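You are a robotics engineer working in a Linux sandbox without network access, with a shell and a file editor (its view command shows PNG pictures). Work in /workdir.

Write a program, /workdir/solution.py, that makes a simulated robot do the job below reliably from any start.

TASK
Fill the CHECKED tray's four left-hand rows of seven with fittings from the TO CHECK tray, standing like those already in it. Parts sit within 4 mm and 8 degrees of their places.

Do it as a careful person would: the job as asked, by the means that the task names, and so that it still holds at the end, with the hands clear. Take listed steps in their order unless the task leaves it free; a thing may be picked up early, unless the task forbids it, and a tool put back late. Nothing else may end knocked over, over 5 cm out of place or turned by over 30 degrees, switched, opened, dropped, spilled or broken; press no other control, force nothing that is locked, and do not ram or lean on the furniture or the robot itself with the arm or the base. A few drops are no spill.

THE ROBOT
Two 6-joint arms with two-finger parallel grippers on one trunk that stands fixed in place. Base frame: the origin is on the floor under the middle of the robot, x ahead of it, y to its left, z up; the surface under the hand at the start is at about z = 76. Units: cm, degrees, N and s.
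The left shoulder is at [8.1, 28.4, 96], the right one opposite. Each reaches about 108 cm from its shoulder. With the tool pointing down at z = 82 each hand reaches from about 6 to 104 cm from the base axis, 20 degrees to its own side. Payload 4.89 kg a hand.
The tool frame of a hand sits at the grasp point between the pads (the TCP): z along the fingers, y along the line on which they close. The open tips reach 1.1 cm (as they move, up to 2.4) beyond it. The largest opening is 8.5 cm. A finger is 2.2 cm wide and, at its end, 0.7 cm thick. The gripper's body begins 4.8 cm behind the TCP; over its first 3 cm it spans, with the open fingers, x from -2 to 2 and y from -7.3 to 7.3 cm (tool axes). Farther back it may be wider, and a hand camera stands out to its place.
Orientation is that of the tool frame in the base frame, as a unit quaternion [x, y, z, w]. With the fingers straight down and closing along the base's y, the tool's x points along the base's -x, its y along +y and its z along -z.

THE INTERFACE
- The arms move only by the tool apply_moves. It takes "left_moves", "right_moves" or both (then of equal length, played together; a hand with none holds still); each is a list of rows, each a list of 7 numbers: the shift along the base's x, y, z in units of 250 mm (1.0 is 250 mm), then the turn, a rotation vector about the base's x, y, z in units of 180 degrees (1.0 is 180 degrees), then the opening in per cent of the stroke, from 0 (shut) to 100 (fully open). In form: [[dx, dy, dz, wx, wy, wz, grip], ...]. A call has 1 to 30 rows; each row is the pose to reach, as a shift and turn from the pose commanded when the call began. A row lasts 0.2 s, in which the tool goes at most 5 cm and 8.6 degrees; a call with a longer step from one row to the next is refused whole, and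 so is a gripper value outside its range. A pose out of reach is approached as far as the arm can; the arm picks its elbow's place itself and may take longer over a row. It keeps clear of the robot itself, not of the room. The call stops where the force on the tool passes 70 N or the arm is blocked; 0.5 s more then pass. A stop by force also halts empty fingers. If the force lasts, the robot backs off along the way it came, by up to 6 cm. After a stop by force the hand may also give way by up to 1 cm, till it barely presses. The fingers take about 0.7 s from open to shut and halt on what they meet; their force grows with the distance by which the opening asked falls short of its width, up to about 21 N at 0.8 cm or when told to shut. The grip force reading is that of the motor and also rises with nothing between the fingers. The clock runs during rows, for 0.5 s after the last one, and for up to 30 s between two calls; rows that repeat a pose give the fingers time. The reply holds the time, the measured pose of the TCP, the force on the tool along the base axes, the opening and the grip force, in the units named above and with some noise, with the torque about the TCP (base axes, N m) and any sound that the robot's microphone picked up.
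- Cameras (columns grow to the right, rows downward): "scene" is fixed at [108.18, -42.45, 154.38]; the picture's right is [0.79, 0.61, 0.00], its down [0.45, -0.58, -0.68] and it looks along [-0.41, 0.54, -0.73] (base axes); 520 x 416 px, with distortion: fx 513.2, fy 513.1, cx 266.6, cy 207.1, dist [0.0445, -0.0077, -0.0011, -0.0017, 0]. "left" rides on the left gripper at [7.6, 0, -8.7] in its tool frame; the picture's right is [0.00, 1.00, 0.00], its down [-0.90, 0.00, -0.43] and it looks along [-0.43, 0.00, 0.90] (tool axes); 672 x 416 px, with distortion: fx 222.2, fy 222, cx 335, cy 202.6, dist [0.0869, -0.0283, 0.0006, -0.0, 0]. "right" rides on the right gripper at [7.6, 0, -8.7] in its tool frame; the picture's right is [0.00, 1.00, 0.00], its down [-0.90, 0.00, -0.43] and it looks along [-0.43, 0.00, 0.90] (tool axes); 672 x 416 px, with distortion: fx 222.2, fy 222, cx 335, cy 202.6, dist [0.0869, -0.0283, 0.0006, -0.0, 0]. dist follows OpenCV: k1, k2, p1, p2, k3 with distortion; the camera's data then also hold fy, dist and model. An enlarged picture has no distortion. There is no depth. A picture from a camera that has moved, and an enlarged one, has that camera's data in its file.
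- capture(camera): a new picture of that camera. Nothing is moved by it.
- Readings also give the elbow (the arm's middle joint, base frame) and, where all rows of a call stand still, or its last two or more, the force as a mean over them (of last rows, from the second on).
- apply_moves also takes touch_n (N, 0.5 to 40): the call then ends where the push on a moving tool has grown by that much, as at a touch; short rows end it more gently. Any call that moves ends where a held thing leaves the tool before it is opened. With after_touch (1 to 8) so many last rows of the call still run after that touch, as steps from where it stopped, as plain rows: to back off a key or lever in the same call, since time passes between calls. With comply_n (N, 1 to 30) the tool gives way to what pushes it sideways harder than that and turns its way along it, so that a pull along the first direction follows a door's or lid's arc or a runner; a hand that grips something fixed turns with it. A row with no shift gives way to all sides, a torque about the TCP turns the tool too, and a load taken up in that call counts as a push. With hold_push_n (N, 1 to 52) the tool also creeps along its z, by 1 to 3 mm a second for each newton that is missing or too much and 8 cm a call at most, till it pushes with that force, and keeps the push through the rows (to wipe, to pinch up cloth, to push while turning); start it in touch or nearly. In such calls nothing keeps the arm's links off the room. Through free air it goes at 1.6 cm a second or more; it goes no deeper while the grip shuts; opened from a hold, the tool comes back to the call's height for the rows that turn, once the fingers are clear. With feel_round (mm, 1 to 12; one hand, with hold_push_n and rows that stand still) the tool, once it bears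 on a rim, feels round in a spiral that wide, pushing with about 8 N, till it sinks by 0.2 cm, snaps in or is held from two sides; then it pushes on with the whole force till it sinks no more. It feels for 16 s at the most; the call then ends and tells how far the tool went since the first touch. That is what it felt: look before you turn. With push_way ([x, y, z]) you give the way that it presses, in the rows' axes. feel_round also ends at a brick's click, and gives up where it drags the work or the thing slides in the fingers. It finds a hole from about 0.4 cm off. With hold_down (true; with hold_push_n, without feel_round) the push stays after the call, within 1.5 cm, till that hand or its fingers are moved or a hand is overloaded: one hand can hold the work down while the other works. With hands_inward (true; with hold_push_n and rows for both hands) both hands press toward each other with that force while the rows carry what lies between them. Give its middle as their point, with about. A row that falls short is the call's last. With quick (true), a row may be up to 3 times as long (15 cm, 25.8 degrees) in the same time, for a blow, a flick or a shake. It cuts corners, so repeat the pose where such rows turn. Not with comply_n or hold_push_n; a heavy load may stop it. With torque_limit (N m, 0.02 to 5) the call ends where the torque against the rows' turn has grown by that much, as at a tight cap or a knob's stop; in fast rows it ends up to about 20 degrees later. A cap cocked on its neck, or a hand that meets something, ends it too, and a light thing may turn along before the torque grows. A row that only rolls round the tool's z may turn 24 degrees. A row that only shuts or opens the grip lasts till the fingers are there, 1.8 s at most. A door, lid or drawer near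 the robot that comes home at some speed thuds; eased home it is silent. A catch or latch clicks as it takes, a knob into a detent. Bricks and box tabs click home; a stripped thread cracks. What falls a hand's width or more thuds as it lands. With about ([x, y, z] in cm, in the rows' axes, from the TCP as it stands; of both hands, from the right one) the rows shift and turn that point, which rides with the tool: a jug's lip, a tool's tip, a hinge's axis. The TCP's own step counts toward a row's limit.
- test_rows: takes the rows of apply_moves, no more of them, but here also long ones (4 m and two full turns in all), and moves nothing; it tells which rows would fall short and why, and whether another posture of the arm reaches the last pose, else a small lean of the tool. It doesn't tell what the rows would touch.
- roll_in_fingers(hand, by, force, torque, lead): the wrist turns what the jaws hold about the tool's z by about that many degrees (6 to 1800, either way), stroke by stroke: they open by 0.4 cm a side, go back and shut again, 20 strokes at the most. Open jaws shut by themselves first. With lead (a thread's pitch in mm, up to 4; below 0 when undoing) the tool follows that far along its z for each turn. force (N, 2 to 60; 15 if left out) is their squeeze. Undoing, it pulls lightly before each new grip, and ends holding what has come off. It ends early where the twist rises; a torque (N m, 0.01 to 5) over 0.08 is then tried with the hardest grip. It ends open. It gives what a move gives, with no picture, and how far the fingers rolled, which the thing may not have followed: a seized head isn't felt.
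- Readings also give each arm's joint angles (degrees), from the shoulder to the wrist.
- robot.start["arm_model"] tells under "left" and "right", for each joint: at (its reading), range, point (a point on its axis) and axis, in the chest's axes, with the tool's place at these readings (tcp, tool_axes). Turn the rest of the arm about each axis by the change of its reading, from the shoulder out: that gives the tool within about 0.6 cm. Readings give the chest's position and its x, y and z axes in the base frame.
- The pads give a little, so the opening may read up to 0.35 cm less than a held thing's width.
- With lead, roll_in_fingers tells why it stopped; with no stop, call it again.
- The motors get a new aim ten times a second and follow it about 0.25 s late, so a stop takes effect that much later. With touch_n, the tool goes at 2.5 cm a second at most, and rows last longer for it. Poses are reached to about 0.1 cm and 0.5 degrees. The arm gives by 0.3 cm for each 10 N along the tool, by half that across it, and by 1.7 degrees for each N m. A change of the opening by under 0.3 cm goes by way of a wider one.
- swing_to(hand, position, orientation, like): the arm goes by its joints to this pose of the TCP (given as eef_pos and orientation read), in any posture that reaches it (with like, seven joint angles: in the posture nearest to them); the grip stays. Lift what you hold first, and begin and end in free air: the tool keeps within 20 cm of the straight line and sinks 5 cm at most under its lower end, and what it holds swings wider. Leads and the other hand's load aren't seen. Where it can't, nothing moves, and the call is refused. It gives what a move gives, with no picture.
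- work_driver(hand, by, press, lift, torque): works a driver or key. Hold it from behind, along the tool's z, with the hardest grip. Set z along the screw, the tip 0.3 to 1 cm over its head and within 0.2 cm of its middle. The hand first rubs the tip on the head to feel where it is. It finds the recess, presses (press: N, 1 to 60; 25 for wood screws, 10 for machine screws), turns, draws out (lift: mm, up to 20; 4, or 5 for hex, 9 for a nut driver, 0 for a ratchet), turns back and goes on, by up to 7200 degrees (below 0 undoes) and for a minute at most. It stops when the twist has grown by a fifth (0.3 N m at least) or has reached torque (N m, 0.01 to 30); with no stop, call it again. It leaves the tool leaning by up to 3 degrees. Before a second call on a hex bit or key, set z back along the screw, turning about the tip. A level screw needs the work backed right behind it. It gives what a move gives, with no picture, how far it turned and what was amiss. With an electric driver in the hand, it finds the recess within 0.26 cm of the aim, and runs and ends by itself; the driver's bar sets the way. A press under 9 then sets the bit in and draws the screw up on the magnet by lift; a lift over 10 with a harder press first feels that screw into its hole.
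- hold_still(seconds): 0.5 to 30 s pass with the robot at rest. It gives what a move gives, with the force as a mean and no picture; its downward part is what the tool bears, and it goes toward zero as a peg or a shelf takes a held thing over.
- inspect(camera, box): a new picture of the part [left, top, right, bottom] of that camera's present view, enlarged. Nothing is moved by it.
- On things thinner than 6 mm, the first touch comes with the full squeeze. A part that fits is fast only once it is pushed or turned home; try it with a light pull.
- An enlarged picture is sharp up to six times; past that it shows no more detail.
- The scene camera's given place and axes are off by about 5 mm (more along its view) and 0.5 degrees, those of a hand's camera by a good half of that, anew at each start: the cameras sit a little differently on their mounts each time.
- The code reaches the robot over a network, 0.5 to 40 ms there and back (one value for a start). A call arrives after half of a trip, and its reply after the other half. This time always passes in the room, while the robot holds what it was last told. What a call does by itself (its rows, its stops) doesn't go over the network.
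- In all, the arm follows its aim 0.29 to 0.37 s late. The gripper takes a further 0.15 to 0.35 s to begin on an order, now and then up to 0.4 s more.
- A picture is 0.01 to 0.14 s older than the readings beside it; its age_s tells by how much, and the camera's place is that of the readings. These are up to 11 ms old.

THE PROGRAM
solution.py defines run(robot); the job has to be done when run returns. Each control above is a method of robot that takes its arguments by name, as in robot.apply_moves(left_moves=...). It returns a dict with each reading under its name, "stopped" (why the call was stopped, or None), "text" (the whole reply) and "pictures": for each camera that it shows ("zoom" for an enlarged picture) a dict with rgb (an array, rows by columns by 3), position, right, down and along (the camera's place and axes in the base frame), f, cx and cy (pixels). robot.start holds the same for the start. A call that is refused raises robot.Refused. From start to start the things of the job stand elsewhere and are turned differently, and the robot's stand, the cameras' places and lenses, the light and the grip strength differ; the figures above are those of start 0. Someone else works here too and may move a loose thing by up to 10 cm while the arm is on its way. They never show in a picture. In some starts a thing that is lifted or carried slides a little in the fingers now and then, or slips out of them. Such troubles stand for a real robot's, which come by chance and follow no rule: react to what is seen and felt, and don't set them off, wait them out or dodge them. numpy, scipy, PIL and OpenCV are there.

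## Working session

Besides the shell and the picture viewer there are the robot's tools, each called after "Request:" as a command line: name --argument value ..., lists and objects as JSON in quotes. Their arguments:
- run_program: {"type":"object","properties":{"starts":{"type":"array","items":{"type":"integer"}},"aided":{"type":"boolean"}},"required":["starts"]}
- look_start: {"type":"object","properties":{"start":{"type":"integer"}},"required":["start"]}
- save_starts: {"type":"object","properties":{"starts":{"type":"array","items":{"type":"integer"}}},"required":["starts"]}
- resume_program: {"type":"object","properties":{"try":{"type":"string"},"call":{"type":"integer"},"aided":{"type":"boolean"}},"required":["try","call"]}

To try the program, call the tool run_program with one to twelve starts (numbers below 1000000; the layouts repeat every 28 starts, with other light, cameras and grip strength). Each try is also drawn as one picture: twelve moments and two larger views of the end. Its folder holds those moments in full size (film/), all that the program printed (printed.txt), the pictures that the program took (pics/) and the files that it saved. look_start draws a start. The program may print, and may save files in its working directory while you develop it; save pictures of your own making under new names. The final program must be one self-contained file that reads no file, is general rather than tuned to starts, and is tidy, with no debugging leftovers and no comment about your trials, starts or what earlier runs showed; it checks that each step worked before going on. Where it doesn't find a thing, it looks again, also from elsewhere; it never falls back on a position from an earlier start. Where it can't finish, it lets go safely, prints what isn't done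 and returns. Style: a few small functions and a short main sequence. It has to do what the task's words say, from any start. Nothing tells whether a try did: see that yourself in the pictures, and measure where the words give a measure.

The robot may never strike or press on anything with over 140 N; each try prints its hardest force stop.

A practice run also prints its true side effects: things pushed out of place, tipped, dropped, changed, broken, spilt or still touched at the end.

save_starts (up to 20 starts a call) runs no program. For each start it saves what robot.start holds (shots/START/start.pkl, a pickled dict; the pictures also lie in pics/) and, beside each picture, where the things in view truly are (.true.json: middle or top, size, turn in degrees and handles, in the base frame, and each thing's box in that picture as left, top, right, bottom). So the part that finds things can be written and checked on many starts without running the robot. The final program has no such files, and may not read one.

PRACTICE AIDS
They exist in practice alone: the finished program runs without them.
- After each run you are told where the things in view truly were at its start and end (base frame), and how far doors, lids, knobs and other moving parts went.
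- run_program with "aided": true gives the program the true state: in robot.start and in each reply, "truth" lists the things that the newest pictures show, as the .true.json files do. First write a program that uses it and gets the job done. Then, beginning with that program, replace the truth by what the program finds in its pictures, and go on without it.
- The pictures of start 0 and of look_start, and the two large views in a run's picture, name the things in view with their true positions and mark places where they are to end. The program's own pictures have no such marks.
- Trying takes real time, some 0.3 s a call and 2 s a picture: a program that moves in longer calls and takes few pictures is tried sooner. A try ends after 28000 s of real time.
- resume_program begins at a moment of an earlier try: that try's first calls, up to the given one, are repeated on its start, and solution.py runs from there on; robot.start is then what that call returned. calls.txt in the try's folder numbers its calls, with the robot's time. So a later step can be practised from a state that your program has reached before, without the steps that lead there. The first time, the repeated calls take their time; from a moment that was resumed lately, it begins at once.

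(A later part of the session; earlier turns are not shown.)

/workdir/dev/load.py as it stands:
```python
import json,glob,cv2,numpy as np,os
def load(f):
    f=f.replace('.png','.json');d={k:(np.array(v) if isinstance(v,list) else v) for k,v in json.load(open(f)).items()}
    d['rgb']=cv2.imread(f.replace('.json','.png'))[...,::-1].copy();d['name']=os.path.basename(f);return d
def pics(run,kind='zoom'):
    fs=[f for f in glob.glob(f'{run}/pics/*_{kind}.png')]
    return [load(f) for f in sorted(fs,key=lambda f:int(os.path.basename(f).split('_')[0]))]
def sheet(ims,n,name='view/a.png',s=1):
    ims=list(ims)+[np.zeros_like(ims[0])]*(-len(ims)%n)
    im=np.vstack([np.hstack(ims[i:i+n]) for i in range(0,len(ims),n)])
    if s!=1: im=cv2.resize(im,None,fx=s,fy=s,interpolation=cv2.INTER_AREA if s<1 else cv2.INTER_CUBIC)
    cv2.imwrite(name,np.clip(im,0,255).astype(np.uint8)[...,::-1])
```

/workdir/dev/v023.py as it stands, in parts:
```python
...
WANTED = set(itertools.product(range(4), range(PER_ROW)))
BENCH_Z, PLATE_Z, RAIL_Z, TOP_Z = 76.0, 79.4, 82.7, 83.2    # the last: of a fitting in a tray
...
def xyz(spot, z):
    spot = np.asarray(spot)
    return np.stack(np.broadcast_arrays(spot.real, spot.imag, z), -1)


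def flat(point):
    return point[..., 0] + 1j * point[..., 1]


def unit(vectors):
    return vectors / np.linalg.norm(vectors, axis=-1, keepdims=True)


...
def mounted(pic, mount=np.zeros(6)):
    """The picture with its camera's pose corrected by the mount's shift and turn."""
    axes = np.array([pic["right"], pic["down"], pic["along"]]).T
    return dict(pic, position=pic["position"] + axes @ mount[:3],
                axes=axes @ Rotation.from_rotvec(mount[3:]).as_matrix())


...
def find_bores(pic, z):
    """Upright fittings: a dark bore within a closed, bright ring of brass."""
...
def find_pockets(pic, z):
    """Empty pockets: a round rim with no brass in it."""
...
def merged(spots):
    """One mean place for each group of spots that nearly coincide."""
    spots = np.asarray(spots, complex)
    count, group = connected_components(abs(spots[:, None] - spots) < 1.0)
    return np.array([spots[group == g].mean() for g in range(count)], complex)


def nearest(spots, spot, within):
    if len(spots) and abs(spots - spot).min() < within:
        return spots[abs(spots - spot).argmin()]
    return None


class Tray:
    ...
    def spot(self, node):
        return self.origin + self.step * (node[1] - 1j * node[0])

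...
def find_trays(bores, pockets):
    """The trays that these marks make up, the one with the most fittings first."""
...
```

Request:
run_program --starts '[2016,2018,2021,2023,2025,2026,2028,2029,2030,2031,2033,2034]'

```text
start 2016: the program ran to its end; ended at 358 s after 254 calls; force stops 0; side effects: none; picture: runs/023_start2016/film.png
truly, at the start (base frame, cm): brass fitting middle [98.0, 2.2, 80.7], turned 86.0 degrees; brass fitting middle [98.1, -1.5, 80.7], turned 35.0 degrees; brass fitting middle [98.1, -5.1, 80.7], turned 79.0 degrees; brass fitting middle [94.3, -5.2, 80.7], turned -77.0 degrees; brass fitting middle [76.0, 2.2, 80.7], turned -26.0 degrees; brass fitting middle [79.6, 2.3, 80.7], turned -150.0 degrees; brass fitting middle [83.3, 2.2, 80.7], turned 160.0 degrees; brass fitting middle [87.0, 2.3, 80.7], turned -28.0 degrees; brass fitting middle [90.7, 2.2, 80.7], turned -31.0 degrees; brass fitting middle [94.4, 2.2, 80.7], turned 144.0 degrees; brass fitting middle [75.9, -1.4, 80.7], turned -139.0 degrees; brass fitting middle [79.7, -1.4, 80.7], turned 159.0 degrees; brass fitting middle [83.3, -1.4, 80.7], turned -142.0 degrees; brass fitting middle [87.0, -1.5, 80.7], turned -85.0 degrees; brass fitting middle [90.6, -1.5, 80.7], turned 143.0 degrees; brass fitting middle [94.3, -1.5, 80.7], turned 144.0 degrees
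truly, at the end (base frame, cm): brass fitting middle [98.0, 2.2, 80.7], turned 86.0 degrees; brass fitting middle [98.1, -1.5, 80.7], turned 35.0 degrees; brass fitting middle [98.1, -5.1, 80.7], turned 79.0 degrees; brass fitting middle [94.3, -5.2, 80.7], turned -77.0 degrees; brass fitting middle [76.0, 2.2, 80.7], turned -26.0 degrees; brass fitting middle [79.6, 2.3, 80.7], turned -150.0 degrees; brass fitting middle [83.3, 2.2, 80.7], turned 160.0 degrees; brass fitting middle [87.0, 2.3, 80.7], turned -28.0 degrees; brass fitting middle [90.7, 2.2, 80.7], turned -31.0 degrees; brass fitting middle [94.4, 2.2, 80.7], turned 144.0 degrees; brass fitting middle [75.9, -1.4, 80.7], turned -139.0 degrees; brass fitting middle [79.7, -1.4, 80.7], turned 159.0 degrees; brass fitting middle [83.3, -1.4, 80.7], turned -142.0 degrees; brass fitting middle [87.0, -1.5, 80.7], turned -85.0 degrees; brass fitting middle [90.6, -1.5, 80.7], turned 143.0 degrees; brass fitting middle [94.3, -1.5, 80.7], turned 144.0 degrees
The four left-hand rows of the CHECKED tray are full.

start 2018: the program ran to its end; ended at 324 s after 216 calls; force stops 0; side effects: none; picture: runs/023_start2018/film.png
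truly, at the start (base frame, cm): brass fitting middle [83.0, -2.8, 80.7], turned 86.0 degrees; brass fitting middle [83.1, -6.5, 80.7], turned 35.0 degrees; brass fitting middle [83.1, -10.1, 80.7], turned 79.0 degrees; brass fitting middle [79.3, -10.2, 80.7], turned -77.0 degrees; brass fitting middle [61.0, -2.8, 80.7], turned -26.0 degrees; brass fitting middle [64.6, -2.7, 80.7], turned -150.0 degrees; brass fitting middle [68.3, -2.8, 80.7], turned 160.0 degrees; brass fitting middle [72.0, -2.7, 80.7], turned -28.0 degrees; brass fitting middle [75.7, -2.8, 80.7], turned -31.0 degrees; brass fitting middle [79.4, -2.8, 80.7], turned 144.0 degrees; brass fitting middle [60.9, -6.4, 80.7], turned -139.0 degrees; brass fitting middle [64.7, -6.4, 80.7], turned 159.0 degrees; brass fitting middle [68.3, -6.4, 80.7], turned -142.0 degrees; brass fitting middle [71.9, -6.4, 80.7], turned -85.0 degrees; brass fitting middle [75.6, -6.5, 80.7], turned 143.0 degrees; brass fitting middle [79.3, -6.5, 80.7], turned 144.0 degrees
truly, at the end (base frame, cm): brass fitting middle [83.0, -2.8, 80.7], turned 86.0 degrees; brass fitting middle [83.1, -6.5, 80.7], turned 35.0 degrees; brass fitting middle [83.1, -10.1, 80.7], turned 79.0 degrees; brass fitting middle [79.3, -10.2, 80.7], turned -77.0 degrees; brass fitting middle [61.0, -2.8, 80.7], turned -26.0 degrees; brass fitting middle [64.6, -2.7, 80.7], turned -150.0 degrees; brass fitting middle [68.3, -2.8, 80.7], turned 160.0 degrees; brass fitting middle [72.0, -2.7, 80.7], turned -28.0 degrees; brass fitting middle [75.7, -2.8, 80.7], turned -31.0 degrees; brass fitting middle [79.4, -2.8, 80.7], turned 144.0 degrees; brass fitting middle [60.9, -6.4, 80.7], turned -139.0 degrees; brass fitting middle [64.7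, -6.4, 80.7], turned 159.0 degrees; brass fitting middle [68.3, -6.4, 80.7], turned -142.0 degrees; brass fitting middle [71.9, -6.4, 80.7], turned -85.0 degrees; brass fitting middle [75.6, -6.5, 80.7], turned 143.0 degrees; brass fitting middle [79.3, -6.5, 80.7], turned 144.0 degrees
The four left-hand rows of the CHECKED tray are full.

start 2021: the program ran to its end; ended at 431 s after 263 calls; force stops 0; side effects: none; picture: runs/023_start2021/film.png
truly, at the start (base frame, cm): brass fitting middle [83.0, -2.8, 80.7], turned 86.0 degrees; brass fitting middle [83.1, -6.5, 80.7], turned 35.0 degrees; brass fitting middle [83.1, -10.1, 80.7], turned 79.0 degrees; brass fitting middle [79.3, -10.2, 80.7], turned -77.0 degrees; brass fitting middle [61.0, -2.8, 80.7], turned -26.0 degrees; brass fitting middle [64.6, -2.7, 80.7], turned -150.0 degrees; brass fitting middle [68.3, -2.8, 80.7], turned 160.0 degrees; brass fitting middle [72.0, -2.7, 80.7], turned -28.0 degrees; brass fitting middle [75.7, -2.8, 80.7], turned -31.0 degrees; brass fitting middle [79.4, -2.8, 80.7], turned 144.0 degrees; brass fitting middle [60.9, -6.4, 80.7], turned -139.0 degrees; brass fitting middle [64.7, -6.4, 80.7], turned 159.0 degrees; brass fitting middle [68.3, -6.4, 80.7], turned -142.0 degrees; brass fitting middle [71.9, -6.4, 80.7], turned -85.0 degrees; brass fitting middle [75.6, -6.5, 80.7], turned 143.0 degrees; brass fitting middle [79.3, -6.5, 80.7], turned 144.0 degrees
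truly, at the end (base frame, cm): brass fitting middle [83.0, -2.8, 80.7], turned 86.0 degrees; brass fitting middle [83.1, -6.5, 80.7], turned 35.0 degrees; brass fitting middle [83.1, -10.1, 80.7], turned 79.0 degrees; brass fitting middle [79.3, -10.2, 80.7], turned -77.0 degrees; brass fitting middle [61.0, -2.8, 80.7], turned -26.0 degrees; brass fitting middle [64.6, -2.7, 80.7], turned -150.0 degrees; brass fitting middle [68.3, -2.8, 80.7], turned 160.0 degrees; brass fitting middle [72.0, -2.7, 80.7], turned -28.0 degrees; brass fitting middle [75.7, -2.8, 80.7], turned -31.0 degrees; brass fitting middle [79.4, -2.8, 80.7], turned 144.0 degrees; brass fitting middle [60.9, -6.4, 80.7], turned -139.0 degrees; brass fitting middle [64.7, -6.4, 80.7], turned 159.0 degrees; brass fitting middle [68.3, -6.4, 80.7], turned -142.0 degrees; brass fitting middle [71.9, -6.4, 80.7], turned -85.0 degrees; brass fitting middle [75.6, -6.5, 80.7], turned 143.0 degrees; brass fitting middle [79.3, -6.5, 80.7], turned 144.0 degrees
Trouble: a fitting slipped out of the fingers
The four left-hand rows of the CHECKED tray are full.

start 2023: the program ran to its end; ended at 345 s after 236 calls; force stops 0; side effects: none; picture: runs/023_start2023/film.png
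truly, at the start (base frame, cm): brass fitting middle [93.0, -2.8, 80.7], turned 86.0 degrees; brass fitting middle [93.1, -6.5, 80.7], turned 35.0 degrees; brass fitting middle [93.1, -10.1, 80.7], turned 79.0 degrees; brass fitting middle [89.3, -10.2, 80.7], turned -77.0 degrees; brass fitting middle [71.0, -2.8, 80.7], turned -26.0 degrees; brass fitting middle [74.6, -2.7, 80.7], turned -150.0 degrees; brass fitting middle [78.3, -2.8, 80.7], turned 160.0 degrees; brass fitting middle [82.0, -2.7, 80.7], turned -28.0 degrees; brass fitting middle [85.7, -2.8, 80.7], turned -31.0 degrees; brass fitting middle [89.4, -2.8, 80.7], turned 144.0 degrees; brass fitting middle [70.9, -6.4, 80.7], turned -139.0 degrees; brass fitting middle [74.7, -6.4, 80.7], turned 159.0 degrees; brass fitting middle [78.3, -6.4, 80.7], turned -142.0 degrees; brass fitting middle [81.9, -6.5, 80.7], turned -85.0 degrees; brass fitting middle [85.6, -6.5, 80.7], turned 143.0 degrees; brass fitting middle [89.3, -6.5, 80.7], turned 144.0 degrees
truly, at the end (base frame, cm): brass fitting middle [93.0, -2.8, 80.7], turned 86.0 degrees; brass fitting middle [93.1, -6.5, 80.7], turned 35.0 degrees; brass fitting middle [93.1, -10.1, 80.7], turned 79.0 degrees; brass fitting middle [89.3, -10.2, 80.7], turned -77.0 degrees; brass fitting middle [71.0, -2.8, 80.7], turned -26.0 degrees; brass fitting middle [74.6, -2.7, 80.7], turned -150.0 degrees; brass fitting middle [78.3, -2.8, 80.7], turned 160.0 degrees; brass fitting middle [82.0, -2.7, 80.7], turned -28.0 degrees; brass fitting middle [85.7, -2.8, 80.7], turned -31.0 degrees; brass fitting middle [89.4, -2.8, 80.7], turned 144.0 degrees; brass fitting middle [70.9, -6.4, 80.7], turned -139.0 degrees; brass fitting middle [74.7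, -6.4, 80.7], turned 159.0 degrees; brass fitting middle [78.3, -6.4, 80.7], turned -142.0 degrees; brass fitting middle [81.9, -6.5, 80.7], turned -85.0 degrees; brass fitting middle [85.6, -6.5, 80.7], turned 143.0 degrees; brass fitting middle [89.3, -6.5, 80.7], turned 144.0 degrees
The four left-hand rows of the CHECKED tray are full.

start 2025: the program ran to its end; ended at 320 s after 205 calls; force stops 0; side effects: none; picture: runs/023_start2025/film.png
truly, at the start (base frame, cm): brass fitting middle [98.0, 12.2, 80.7], turned 86.0 degrees; brass fitting middle [98.1, 8.5, 80.7], turned 35.0 degrees; brass fitting middle [98.1, 4.9, 80.7], turned 79.0 degrees; brass fitting middle [94.3, 4.8, 80.7], turned -77.0 degrees; brass fitting middle [76.0, 12.2, 80.7], turned -26.0 degrees; brass fitting middle [79.6, 12.3, 80.7], turned -150.0 degrees; brass fitting middle [83.3, 12.2, 80.7], turned 160.0 degrees; brass fitting middle [87.0, 12.3, 80.7], turned -28.0 degrees; brass fitting middle [90.7, 12.2, 80.7], turned -31.0 degrees; brass fitting middle [94.4, 12.2, 80.7], turned 144.0 degrees; brass fitting middle [75.9, 8.6, 80.7], turned -139.0 degrees; brass fitting middle [79.7, 8.6, 80.7], turned 159.0 degrees; brass fitting middle [83.3, 8.6, 80.7], turned -142.0 degrees; brass fitting middle [87.0, 8.5, 80.7], turned -85.0 degrees; brass fitting middle [90.6, 8.5, 80.7], turned 143.0 degrees; brass fitting middle [94.3, 8.5, 80.7], turned 144.0 degrees
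truly, at the end (base frame, cm): brass fitting middle [98.0, 12.2, 80.7], turned 86.0 degrees; brass fitting middle [98.1, 8.5, 80.7], turned 35.0 degrees; brass fitting middle [98.1, 4.9, 80.7], turned 79.0 degrees; brass fitting middle [94.3, 4.8, 80.7], turned -77.0 degrees; brass fitting middle [76.0, 12.2, 80.7], turned -26.0 degrees; brass fitting middle [79.6, 12.3, 80.7], turned -150.0 degrees; brass fitting middle [83.3, 12.2, 80.7], turned 160.0 degrees; brass fitting middle [87.0, 12.3, 80.7], turned -28.0 degrees; brass fitting middle [90.7, 12.2, 80.7], turned -31.0 degrees; brass fitting middle [94.4, 12.2, 80.7], turned 144.0 degrees; brass fitting middle [75.9, 8.6, 80.7], turned -139.0 degrees; brass fitting middle [79.7, 8.6, 80.7], turned 159.0 degrees; brass fitting middle [83.3, 8.6, 80.7], turned -142.0 degrees; brass fitting middle [87.0, 8.5, 80.7], turned -85.0 degrees; brass fitting middle [90.6, 8.5, 80.7], turned 143.0 degrees; brass fitting middle [94.3, 8.5, 80.7], turned 144.0 degrees
The four left-hand rows of the CHECKED tray are full.

start 2026: the program ran to its end; ended at 534 s after 305 calls; force stops 0; side effects: none; picture: runs/023_start2026/film.png
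truly, at the start (base frame, cm): brass fitting middle [78.0, -7.8, 80.7], turned 86.0 degrees; brass fitting middle [78.1, -11.5, 80.7], turned 35.0 degrees; brass fitting middle [78.1, -15.1, 80.7], turned 79.0 degrees; brass fitting middle [74.3, -15.2, 80.7], turned -77.0 degrees; brass fitting middle [56.0, -7.8, 80.7], turned -26.0 degrees; brass fitting middle [59.6, -7.7, 80.7], turned -150.0 degrees; brass fitting middle [63.3, -7.8, 80.7], turned 160.0 degrees; brass fitting middle [67.0, -7.7, 80.7], turned -28.0 degrees; brass fitting middle [70.7, -7.8, 80.7], turned -31.0 degrees; brass fitting middle [74.4, -7.8, 80.7], turned 144.0 degrees; brass fitting middle [55.9, -11.4, 80.7], turned -139.0 degrees; brass fitting middle [59.7, -11.4, 80.7], turned 159.0 degrees; brass fitting middle [63.3, -11.4, 80.7], turned -142.0 degrees; brass fitting middle [66.9, -11.4, 80.7], turned -85.0 degrees; brass fitting middle [70.6, -11.5, 80.7], turned 143.0 degrees; brass fitting middle [74.3, -11.5, 80.7], turned 144.0 degrees
truly, at the end (base frame, cm): brass fitting middle [78.0, -7.8, 80.7], turned 86.0 degrees; brass fitting middle [78.1, -11.5, 80.7], turned 35.0 degrees; brass fitting middle [78.1, -15.1, 80.7], turned 79.0 degrees; brass fitting middle [74.3, -15.2, 80.7], turned -77.0 degrees; brass fitting middle [56.0, -7.8, 80.7], turned -26.0 degrees; brass fitting middle [59.6, -7.7, 80.7], turned -150.0 degrees; brass fitting middle [63.3, -7.8, 80.7], turned 160.0 degrees; brass fitting middle [67.0, -7.7, 80.7], turned -28.0 degrees; brass fitting middle [70.7, -7.8, 80.7], turned -31.0 degrees; brass fitting middle [74.4, -7.8, 80.7], turned 144.0 degrees; brass fitting middle [55.9, -11.4, 80.7], turned -139.0 degrees; brass fitting middle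 [59.7, -11.4, 80.7], turned 159.0 degrees; brass fitting middle [63.3, -11.4, 80.7], turned -142.0 degrees; brass fitting middle [66.9, -11.4, 80.7], turned -85.0 degrees; brass fitting middle [70.6, -11.5, 80.7], turned 143.0 degrees; brass fitting middle [74.3, -11.5, 80.7], turned 144.0 degrees
Trouble: a fitting slipped out of the fingers
The four left-hand rows of the CHECKED tray are full.

start 2028: the program ran to its end; ended at 349 s after 242 calls; force stops 0; side effects: none; picture: runs/023_start2028/film.png
truly, at the start (base frame, cm): brass fitting middle [88.0, 7.2, 80.7], turned 86.0 degrees; brass fitting middle [88.1, 3.5, 80.7], turned 35.0 degrees; brass fitting middle [88.1, -0.1, 80.7], turned 79.0 degrees; brass fitting middle [84.3, -0.2, 80.7], turned -77.0 degrees; brass fitting middle [66.0, 7.2, 80.7], turned -26.0 degrees; brass fitting middle [69.6, 7.3, 80.7], turned -150.0 degrees; brass fitting middle [73.3, 7.2, 80.7], turned 160.0 degrees; brass fitting middle [77.0, 7.3, 80.7], turned -28.0 degrees; brass fitting middle [80.7, 7.2, 80.7], turned -31.0 degrees; brass fitting middle [84.4, 7.2, 80.7], turned 144.0 degrees; brass fitting middle [65.9, 3.6, 80.7], turned -139.0 degrees; brass fitting middle [69.7, 3.6, 80.7], turned 159.0 degrees; brass fitting middle [73.3, 3.6, 80.7], turned -142.0 degrees; brass fitting middle [77.0, 3.6, 80.7], turned -85.0 degrees; brass fitting middle [80.6, 3.5, 80.7], turned 143.0 degrees; brass fitting middle [84.3, 3.5, 80.7], turned 144.0 degrees
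truly, at the end (base frame, cm): brass fitting middle [88.0, 7.2, 80.7], turned 86.0 degrees; brass fitting middle [88.1, 3.5, 80.7], turned 35.0 degrees; brass fitting middle [88.1, -0.1, 80.7], turned 79.0 degrees; brass fitting middle [84.3, -0.2, 80.7], turned -77.0 degrees; brass fitting middle [66.0, 7.2, 80.7], turned -26.0 degrees; brass fitting middle [69.6, 7.3, 80.7], turned -150.0 degrees; brass fitting middle [73.3, 7.2, 80.7], turned 160.0 degrees; brass fitting middle [77.0, 7.3, 80.7], turned -28.0 degrees; brass fitting middle [80.7, 7.2, 80.7], turned -31.0 degrees; brass fitting middle [84.4, 7.2, 80.7], turned 144.0 degrees; brass fitting middle [65.9, 3.6, 80.7], turned -139.0 degrees; brass fitting middle [69.7, 3.6, 80.7], turned 159.0 degrees; brass fitting middle [73.3, 3.6, 80.7], turned -142.0 degrees; brass fitting middle [77.0, 3.6, 80.7], turned -85.0 degrees; brass fitting middle [80.6, 3.5, 80.7], turned 143.0 degrees; brass fitting middle [84.3, 3.5, 80.7], turned 144.0 degrees
The four left-hand rows of the CHECKED tray are full.

start 2029: the program ran to its end; ended at 355 s after 242 calls; force stops 0; side effects: none; picture: runs/023_start2029/film.png
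truly, at the start (base frame, cm): brass fitting middle [93.0, 2.2, 80.7], turned 86.0 degrees; brass fitting middle [93.1, -1.5, 80.7], turned 35.0 degrees; brass fitting middle [93.1, -5.1, 80.7], turned 79.0 degrees; brass fitting middle [89.3, -5.2, 80.7], turned -77.0 degrees; brass fitting middle [71.0, 2.2, 80.7], turned -26.0 degrees; brass fitting middle [74.6, 2.3, 80.7], turned -150.0 degrees; brass fitting middle [78.3, 2.2, 80.7], turned 160.0 degrees; brass fitting middle [82.0, 2.3, 80.7], turned -28.0 degrees; brass fitting middle [85.7, 2.2, 80.7], turned -31.0 degrees; brass fitting middle [89.4, 2.2, 80.7], turned 144.0 degrees; brass fitting middle [70.9, -1.4, 80.7], turned -139.0 degrees; brass fitting middle [74.7, -1.4, 80.7], turned 159.0 degrees; brass fitting middle [78.3, -1.4, 80.7], turned -142.0 degrees; brass fitting middle [82.0, -1.4, 80.7], turned -85.0 degrees; brass fitting middle [85.6, -1.5, 80.7], turned 143.0 degrees; brass fitting middle [89.3, -1.5, 80.7], turned 144.0 degrees
truly, at the end (base frame, cm): brass fitting middle [93.0, 2.2, 80.7], turned 86.0 degrees; brass fitting middle [93.1, -1.5, 80.7], turned 35.0 degrees; brass fitting middle [93.1, -5.1, 80.7], turned 79.0 degrees; brass fitting middle [89.3, -5.2, 80.7], turned -77.0 degrees; brass fitting middle [71.0, 2.2, 80.7], turned -26.0 degrees; brass fitting middle [74.6, 2.3, 80.7], turned -150.0 degrees; brass fitting middle [78.3, 2.2, 80.7], turned 160.0 degrees; brass fitting middle [82.0, 2.3, 80.7], turned -28.0 degrees; brass fitting middle [85.7, 2.2, 80.7], turned -31.0 degrees; brass fitting middle [89.4, 2.2, 80.7], turned 144.0 degrees; brass fitting middle [70.9, -1.4, 80.7], turned -139.0 degrees; brass fitting middle [74.7, -1.4, 80.7], turned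 159.0 degrees; brass fitting middle [78.3, -1.4, 80.7], turned -142.0 degrees; brass fitting middle [82.0, -1.4, 80.7], turned -85.0 degrees; brass fitting middle [85.6, -1.5, 80.7], turned 143.0 degrees; brass fitting middle [89.3, -1.5, 80.7], turned 144.0 degrees
The four left-hand rows of the CHECKED tray are full.

start 2030: the program ran to its end; ended at 344 s after 241 calls; force stops 0; side effects: none; picture: runs/023_start2030/film.png
truly, at the start (base frame, cm): brass fitting middle [93.0, -2.8, 80.7], turned 86.0 degrees; brass fitting middle [93.1, -6.5, 80.7], turned 35.0 degrees; brass fitting middle [93.1, -10.1, 80.7], turned 79.0 degrees; brass fitting middle [89.3, -10.2, 80.7], turned -77.0 degrees; brass fitting middle [71.0, -2.8, 80.7], turned -26.0 degrees; brass fitting middle [74.6, -2.7, 80.7], turned -150.0 degrees; brass fitting middle [78.3, -2.8, 80.7], turned 160.0 degrees; brass fitting middle [82.0, -2.7, 80.7], turned -28.0 degrees; brass fitting middle [85.7, -2.8, 80.7], turned -31.0 degrees; brass fitting middle [89.4, -2.8, 80.7], turned 144.0 degrees; brass fitting middle [70.9, -6.4, 80.7], turned -139.0 degrees; brass fitting middle [74.7, -6.4, 80.7], turned 159.0 degrees; brass fitting middle [78.3, -6.4, 80.7], turned -142.0 degrees; brass fitting middle [81.9, -6.5, 80.7], turned -85.0 degrees; brass fitting middle [85.6, -6.5, 80.7], turned 143.0 degrees; brass fitting middle [89.3, -6.5, 80.7], turned 144.0 degrees
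truly, at the end (base frame, cm): brass fitting middle [93.0, -2.8, 80.7], turned 86.0 degrees; brass fitting middle [93.1, -6.5, 80.7], turned 35.0 degrees; brass fitting middle [93.1, -10.1, 80.7], turned 79.0 degrees; brass fitting middle [89.3, -10.2, 80.7], turned -77.0 degrees; brass fitting middle [71.0, -2.8, 80.7], turned -26.0 degrees; brass fitting middle [74.6, -2.7, 80.7], turned -150.0 degrees; brass fitting middle [78.3, -2.8, 80.7], turned 160.0 degrees; brass fitting middle [82.0, -2.7, 80.7], turned -28.0 degrees; brass fitting middle [85.7, -2.8, 80.7], turned -31.0 degrees; brass fitting middle [89.4, -2.8, 80.7], turned 144.0 degrees; brass fitting middle [70.9, -6.4, 80.7], turned -139.0 degrees; brass fitting middle [74.7, -6.4, 80.7], turned 159.0 degrees; brass fitting middle [78.3, -6.4, 80.7], turned -142.0 degrees; brass fitting middle [81.9, -6.5, 80.7], turned -85.0 degrees; brass fitting middle [85.6, -6.5, 80.7], turned 143.0 degrees; brass fitting middle [89.3, -6.5, 80.7], turned 144.0 degrees
The four left-hand rows of the CHECKED tray are full.

start 2031: the program ran to its end; ended at 386 s after 257 calls; force stops 0; side effects: none; picture: runs/023_start2031/film.png
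truly, at the start (base frame, cm): brass fitting middle [98.0, 7.2, 80.7], turned 86.0 degrees; brass fitting middle [98.1, 3.5, 80.7], turned 35.0 degrees; brass fitting middle [98.1, -0.1, 80.7], turned 79.0 degrees; brass fitting middle [94.3, -0.2, 80.7], turned -77.0 degrees; brass fitting middle [76.0, 7.2, 80.7], turned -26.0 degrees; brass fitting middle [79.6, 7.3, 80.7], turned -150.0 degrees; brass fitting middle [83.3, 7.2, 80.7], turned 160.0 degrees; brass fitting middle [87.0, 7.3, 80.7], turned -28.0 degrees; brass fitting middle [90.7, 7.2, 80.7], turned -31.0 degrees; brass fitting middle [94.4, 7.2, 80.7], turned 144.0 degrees; brass fitting middle [75.9, 3.6, 80.7], turned -139.0 degrees; brass fitting middle [79.7, 3.6, 80.7], turned 159.0 degrees; brass fitting middle [83.3, 3.6, 80.7], turned -142.0 degrees; brass fitting middle [87.0, 3.6, 80.7], turned -85.0 degrees; brass fitting middle [90.6, 3.5, 80.7], turned 143.0 degrees; brass fitting middle [94.3, 3.5, 80.7], turned 144.0 degrees
truly, at the end (base frame, cm): brass fitting middle [98.0, 7.2, 80.7], turned 86.0 degrees; brass fitting middle [98.1, 3.5, 80.7], turned 35.0 degrees; brass fitting middle [98.1, -0.1, 80.7], turned 79.0 degrees; brass fitting middle [94.3, -0.2, 80.7], turned -77.0 degrees; brass fitting middle [76.0, 7.2, 80.7], turned -26.0 degrees; brass fitting middle [79.6, 7.3, 80.7], turned -150.0 degrees; brass fitting middle [83.3, 7.2, 80.7], turned 160.0 degrees; brass fitting middle [87.0, 7.3, 80.7], turned -28.0 degrees; brass fitting middle [90.7, 7.2, 80.7], turned -31.0 degrees; brass fitting middle [94.4, 7.2, 80.7], turned 144.0 degrees; brass fitting middle [75.9, 3.6, 80.7], turned -139.0 degrees; brass fitting middle [79.7, 3.6, 80.7], turned 159.0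 degrees; brass fitting middle [83.3, 3.6, 80.7], turned -142.0 degrees; brass fitting middle [87.0, 3.6, 80.7], turned -85.0 degrees; brass fitting middle [90.6, 3.5, 80.7], turned 143.0 degrees; brass fitting middle [94.3, 3.5, 80.7], turned 144.0 degrees
The four left-hand rows of the CHECKED tray are full.

start 2033: the program ran to its end; ended at 373 s after 249 calls; force stops 0; side effects: none; picture: runs/023_start2033/film.png
truly, at the start (base frame, cm): brass fitting middle [98.0, 2.2, 80.7], turned 86.0 degrees; brass fitting middle [98.1, -1.5, 80.7], turned 35.0 degrees; brass fitting middle [98.1, -5.1, 80.7], turned 79.0 degrees; brass fitting middle [94.3, -5.2, 80.7], turned -77.0 degrees; brass fitting middle [76.0, 2.2, 80.7], turned -26.0 degrees; brass fitting middle [79.6, 2.3, 80.7], turned -150.0 degrees; brass fitting middle [83.3, 2.2, 80.7], turned 160.0 degrees; brass fitting middle [87.0, 2.3, 80.7], turned -28.0 degrees; brass fitting middle [90.7, 2.2, 80.7], turned -31.0 degrees; brass fitting middle [94.4, 2.2, 80.7], turned 144.0 degrees; brass fitting middle [75.9, -1.4, 80.7], turned -139.0 degrees; brass fitting middle [79.7, -1.4, 80.7], turned 159.0 degrees; brass fitting middle [83.3, -1.4, 80.7], turned -142.0 degrees; brass fitting middle [87.0, -1.5, 80.7], turned -85.0 degrees; brass fitting middle [90.6, -1.5, 80.7], turned 143.0 degrees; brass fitting middle [94.3, -1.5, 80.7], turned 144.0 degrees
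truly, at the end (base frame, cm): brass fitting middle [98.0, 2.2, 80.7], turned 86.0 degrees; brass fitting middle [98.1, -1.5, 80.7], turned 35.0 degrees; brass fitting middle [98.1, -5.1, 80.7], turned 79.0 degrees; brass fitting middle [94.3, -5.2, 80.7], turned -77.0 degrees; brass fitting middle [76.0, 2.2, 80.7], turned -26.0 degrees; brass fitting middle [79.6, 2.3, 80.7], turned -150.0 degrees; brass fitting middle [83.3, 2.2, 80.7], turned 160.0 degrees; brass fitting middle [87.0, 2.3, 80.7], turned -28.0 degrees; brass fitting middle [90.7, 2.2, 80.7], turned -31.0 degrees; brass fitting middle [94.4, 2.2, 80.7], turned 144.0 degrees; brass fitting middle [75.9, -1.4, 80.7], turned -139.0 degrees; brass fitting middle [79.7, -1.4, 80.7], turned 159.0 degrees; brass fitting middle [83.3, -1.4, 80.7], turned -142.0 degrees; brass fitting middle [87.0, -1.5, 80.7], turned -85.0 degrees; brass fitting middle [90.6, -1.5, 80.7], turned 143.0 degrees; brass fitting middle [94.3, -1.5, 80.7], turned 144.0 degrees
Trouble: a fitting slipped out of the fingers
The four left-hand rows of the CHECKED tray are full.

start 2034: the program ran to its end; ended at 392 s after 284 calls; force stops 0; side effects: none; picture: runs/023_start2034/film.png
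truly, at the start (base frame, cm): brass fitting middle [78.0, -7.8, 80.7], turned 86.0 degrees; brass fitting middle [78.1, -11.5, 80.7], turned 35.0 degrees; brass fitting middle [78.1, -15.1, 80.7], turned 79.0 degrees; brass fitting middle [74.3, -15.2, 80.7], turned -77.0 degrees; brass fitting middle [56.0, -7.8, 80.7], turned -26.0 degrees; brass fitting middle [59.6, -7.7, 80.7], turned -150.0 degrees; brass fitting middle [63.3, -7.8, 80.7], turned 160.0 degrees; brass fitting middle [67.0, -7.7, 80.7], turned -28.0 degrees; brass fitting middle [70.7, -7.8, 80.7], turned -31.0 degrees; brass fitting middle [74.4, -7.8, 80.7], turned 144.0 degrees; brass fitting middle [55.9, -11.4, 80.7], turned -139.0 degrees; brass fitting middle [59.7, -11.4, 80.7], turned 159.0 degrees; brass fitting middle [63.3, -11.4, 80.7], turned -142.0 degrees; brass fitting middle [66.9, -11.4, 80.7], turned -85.0 degrees; brass fitting middle [70.6, -11.5, 80.7], turned 143.0 degrees; brass fitting middle [74.3, -11.5, 80.7], turned 144.0 degrees
truly, at the end (base frame, cm): brass fitting middle [78.0, -7.8, 80.7], turned 86.0 degrees; brass fitting middle [78.1, -11.5, 80.7], turned 35.0 degrees; brass fitting middle [78.1, -15.1, 80.7], turned 79.0 degrees; brass fitting middle [74.3, -15.2, 80.7], turned -77.0 degrees; brass fitting middle [56.0, -7.8, 80.7], turned -26.0 degrees; brass fitting middle [59.6, -7.7, 80.7], turned -150.0 degrees; brass fitting middle [63.3, -7.8, 80.7], turned 160.0 degrees; brass fitting middle [67.0, -7.7, 80.7], turned -28.0 degrees; brass fitting middle [70.7, -7.8, 80.7], turned -31.0 degrees; brass fitting middle [74.4, -7.8, 80.7], turned 144.0 degrees; brass fitting middle [55.9, -11.4, 80.7], turned -139.0 degrees; brass fitting middle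 [59.7, -11.4, 80.7], turned 159.0 degrees; brass fitting middle [63.3, -11.4, 80.7], turned -142.0 degrees; brass fitting middle [66.9, -11.4, 80.7], turned -85.0 degrees; brass fitting middle [70.6, -11.5, 80.7], turned 143.0 degrees; brass fitting middle [74.3, -11.5, 80.7], turned 144.0 degrees
Trouble: a fitting slipped out of the fingers
The four left-hand rows of the CHECKED tray are full.
```

```bash
cd /workdir; cat > dev/measure.py <<'E'
import sys,glob,re;sys.path.insert(0,'dev')
from load import *
from core import *
for run in sorted(glob.glob(f'runs/{sys.argv[1]}_start*')):
    fs=sorted(glob.glob(run+'/pics/*.png'),key=lambda f:int(re.findall(r'(\d+)_\w+\.png',f)[0]))
    P=[]
    while 'zoom' not in fs[-1]: P.append(mounted(load(fs.pop())))
    B=[find_bores(p,TOP_Z) for p in P]
    s,t=find_trays(merged(np.concatenate(B)),merged(np.concatenate([find_pockets(p,PLATE_Z) for p in P])))[:2]
    old={(r,k) for r in(0,1) for k in range(7)}|{(2,5),(2,6)};top={}
    for n in WANTED:
        A=np.zeros((3,3));b=np.zeros(3);eyes=[]
        for p,bo in zip(P,B):
            x=nearest(bo,t.spot(n),1.0)
            if x is not None:
                d=unit(xyz(x,TOP_Z)-p['position']);M=np.eye(3)-np.outer(d,d);A+=M;b+=M@p['position'];eyes.append(d)
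        if len(eyes)>1: top[n]=np.linalg.solve(A,b)
    N=[n for n in top if n in old];G=lambda N:np.array([[1,*n] for n in N])
    C=np.linalg.lstsq(G(list(top)),np.array(list(top.values())),rcond=None)[0]
    e={n:top[n]-G([n])[0]@C for n in top};new=np.array([e[n] for n in top if n not in old]);o=np.array([e[n] for n in N])
    print(run[9:],len(P),'views; new measured',len(new),'max off-grid %.1f mm, max height diff %.1f mm'%(10*abs(flat(new)).max(),10*abs(new[:,2]-o[:,2].mean()).max()),'| originals %.1f mm, %.1f mm'%(10*abs(flat(o)).max(),10*abs(o[:,2]-o[:,2].mean()).max()))
E
python3 dev/measure.py 023; python3 dev/ends.py 023; cmp solution.py dev/v023.py && cmp solution.py runs/023_start2034/solution.py && echo same file
```

```text
start2016 4 views; new measured 3 max off-grid 0.6 mm, max height diff 0.2 mm | originals 0.6 mm, 0.3 mm
start2018 5 views; new measured 10 max off-grid 1.4 mm, max height diff 1.7 mm | originals 0.7 mm, 0.7 mm
023_start2016 checked 28 wanted 28 | source 36 | off-grid bores 1
023_start2018 checked 28 wanted 28 | source 41 | off-grid bores 0
023_start2021 checked 28 wanted 28 | source 41 | off-grid bores 0
023_start2023 checked 28 wanted 28 | source 43 | off-grid bores 0
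023_start2025 checked 28 wanted 28 | source 43 | off-grid bores 0
023_start2026 checked 28 wanted 28 | source 45 | off-grid bores 0
023_start2028 checked 28 wanted 28 | source 42 | off-grid bores 0
023_start2029 checked 28 wanted 28 | source 44 | off-grid bores 0
023_start2030 checked 28 wanted 28 | source 43 | off-grid bores 0
023_start2031 checked 28 wanted 28 | source 29 | off-grid bores 1
023_start2033 checked 28 wanted 28 | source 43 | off-grid bores 0
023_start2034 checked 28 wanted 28 | source 39 | off-grid bores 0
same fileTraceback (most recent call last):
  File "/workdir/dev/measure.py", line 21, in <module>
    print(run[9:],len(P),'views; new measured',len(new),'max off-grid %.1f mm, max height diff %.1f mm'%(10*abs(flat(new)).max(),10*abs(new[:,2]-o[:,2].mean()).max()),'| originals %.1f mm, %.1f mm'%(10*abs(flat(o)).max(),10*abs(o[:,2]-o[:,2].mean()).max()))
                                                                                                                ~~~~^^^^^
  File "/workdir/dev/core.py", line 68, in flat
    return point[..., 0] + 1j * point[..., 1]
           ~~~~~^^^^^^^^
IndexError: index 0 is out of bounds for axis 0 with size 0
```

View /workdir/view/a.png

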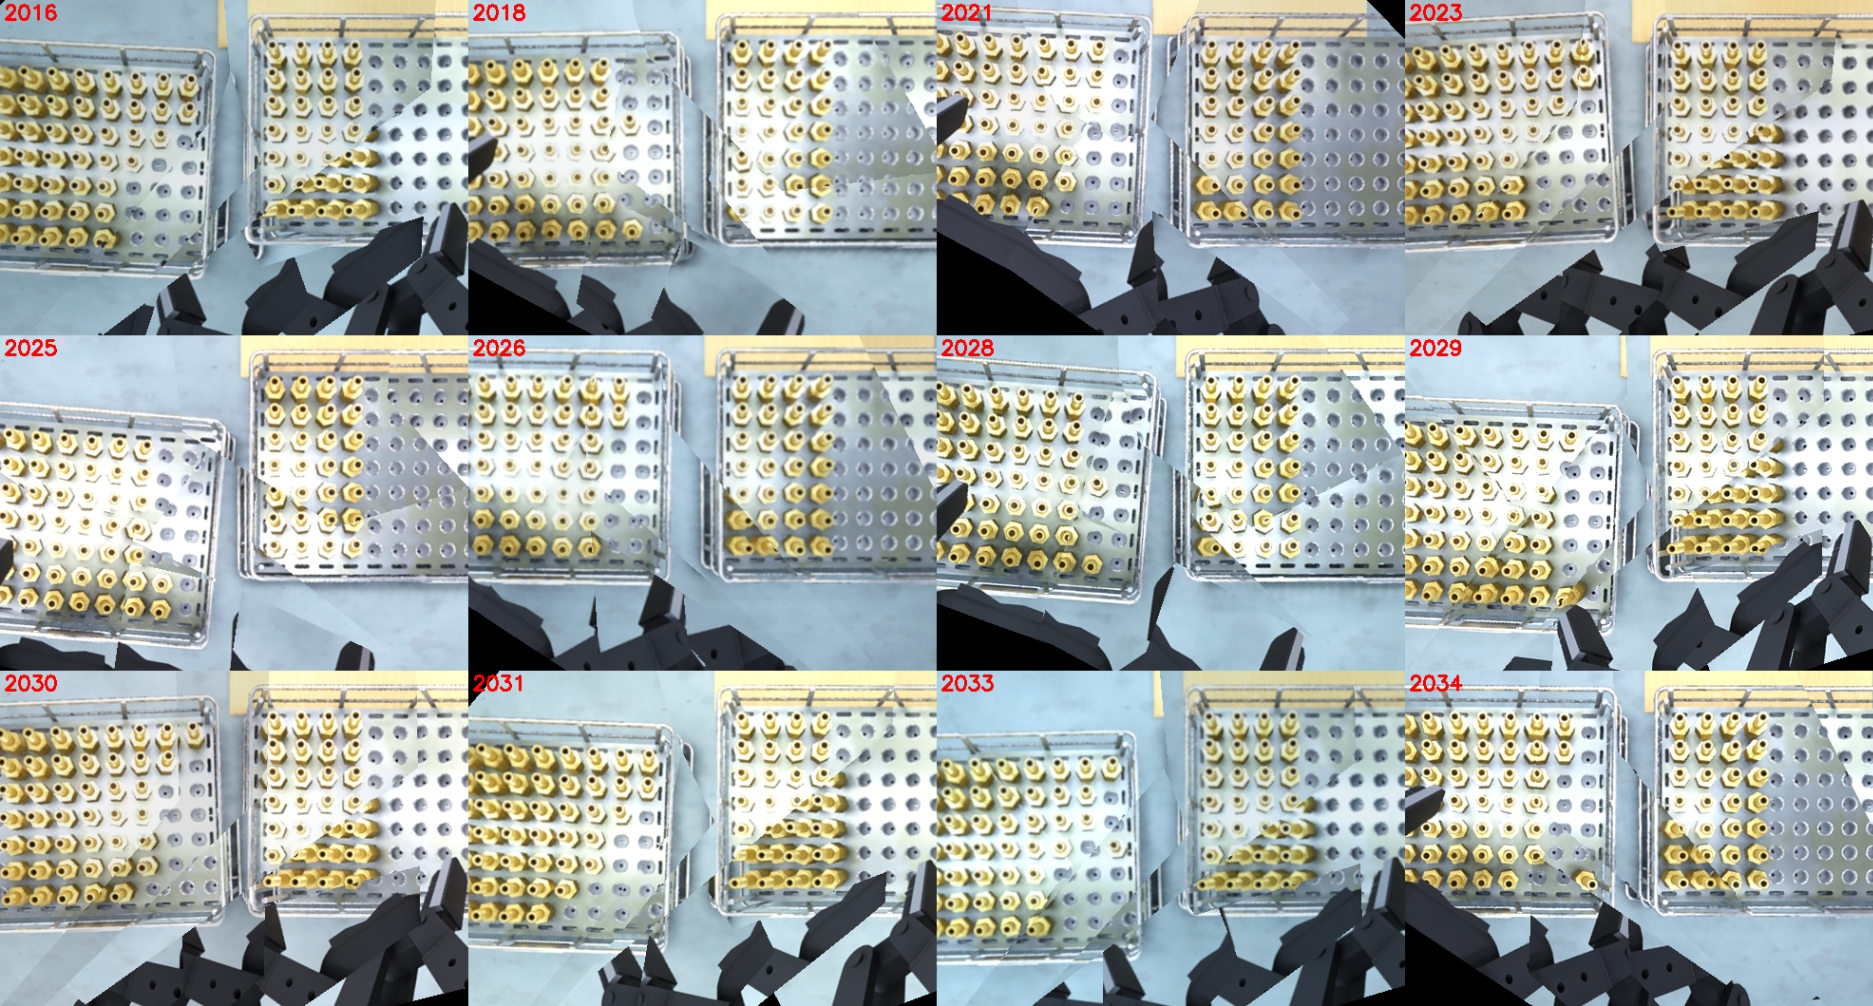

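```bash
cd /workdir && cmp solution.py dev/v023.py && echo same && wc -l solution.py && ls && ls dev && cat dev/measure.py && cat dev/ends.py
```

```text
same
967 solution.py
dev
pics
runs
shots
solution.py
start0
view
aim.py
core.py
drops.py
ed.py
ends.py
layouts.json
lg.sh
lib.py
load.py
measure.py
mkres.py
mont.py
seeing.txt
smoke.py
sum.py
t1.py
t10.py
t11.py
t12.py
t13.py
t2.py
t3.py
t4.py
t5.py
t6.py
t7.py
t8.py
t9.py
tail_drop.py
tail_feel.py
tail_log.py
v011.py
v015.py
v016.py
v018.py
v020.py
v021.py
v023.py
vis.py
import sys,glob,re;sys.path.insert(0,'dev')
from load import *
from core import *
for run in sorted(glob.glob(f'runs/{sys.argv[1]}_start*')):
    fs=sorted(glob.glob(run+'/pics/*.png'),key=lambda f:int(re.findall(r'(\d+)_\w+\.png',f)[0]))
    P=[]
    while 'zoom' not in fs[-1]: P.append(mounted(load(fs.pop())))
    B=[find_bores(p,TOP_Z) for p in P]
    s,t=find_trays(merged(np.concatenate(B)),merged(np.concatenate([find_pockets(p,PLATE_Z) for p in P])))[:2]
    old={(r,k) for r in(0,1) for k in range(7)}|{(2,5),(2,6)};top={}
    for n in WANTED:
        A=np.zeros((3,3));b=np.zeros(3);eyes=[]
        for p,bo in zip(P,B):
            x=nearest(bo,t.spot(n),1.0)
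            if x is not None:
                d=unit(xyz(x,TOP_Z)-p['position']);M=np.eye(3)-np.outer(d,d);A+=M;b+=M@p['position'];eyes.append(d)
        if len(eyes)>1: top[n]=np.linalg.solve(A,b)
    N=[n for n in top if n in old];G=lambda N:np.array([[1,*n] for n in N])
    C=np.linalg.lstsq(G(list(top)),np.array(list(top.values())),rcond=None)[0]
    e={n:top[n]-G([n])[0]@C for n in top};new=np.array([e[n] for n in top if n not in old]);o=np.array([e[n] for n in N])
    print(run[9:],len(P),'views; new measured',len(new),'max off-grid %.1f mm, max height diff %.1f mm'%(10*abs(flat(new)).max(),10*abs(new[:,2]-o[:,2].mean()).max()),'| originals %.1f mm, %.1f mm'%(10*abs(flat(o)).max(),10*abs(o[:,2]-o[:,2].mean()).max()))
import sys,glob,json,re;sys.path.insert(0,'dev')
from load import *
from core import *
def pic(f):
    d=json.load(open(f[:-4]+'.json'));d={k:(np.array(v) if isinstance(v,list) else v) for k,v in d.items()}
    d['rgb']=cv2.imread(f)[...,::-1].copy();return mounted(d)
out=[]
for run in sorted(glob.glob(f'runs/{sys.argv[1]}_start*')):
    fs=sorted(glob.glob(run+'/pics/*.png'),key=lambda f:int(re.findall(r'(\d+)_\w+\.png',f)[0]))
    last=[]
    while 'zoom' not in fs[-1]: last.append(pic(fs.pop()))
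    last=last[:6]
    b=merged(np.concatenate([find_bores(p,TOP_Z) for p in last]));k=merged(np.concatenate([find_pockets(p,PLATE_Z) for p in last]))
    s,t=find_trays(b,k)[:2]
    c=t.spot((-1.5,2));best=None
    for p in last:
        v,ok,sp=plan_view(p,82,c,32,0.13)
        r,dn,al=np.moveaxis((xyz(sp,82)-p['position'])@p['axes'],-1,0)
        cost=abs(sp-flat(p['position']))+1e3*~ok+100*(dn>0.15*al)
        if best is None: best,img=cost,v*ok[...,None]
        m=(cost<best)&ok;img[m]=v[m];best=np.minimum(best,cost)
    img=np.ascontiguousarray(np.uint8(np.clip(img,0,255))[::-1,::-1][80:-60])
    cv2.putText(img,run.split('start')[1],(4,20),0,0.7,(255,0,0),2);out.append(img)
    print(run[5:],'checked',len(t.full),'wanted',len(WANTED&t.full),'| source',len(s.full),'| off-grid bores',len(b)-len(s.full)-len(t.full))
sheet(out,4,s=0.95)
```

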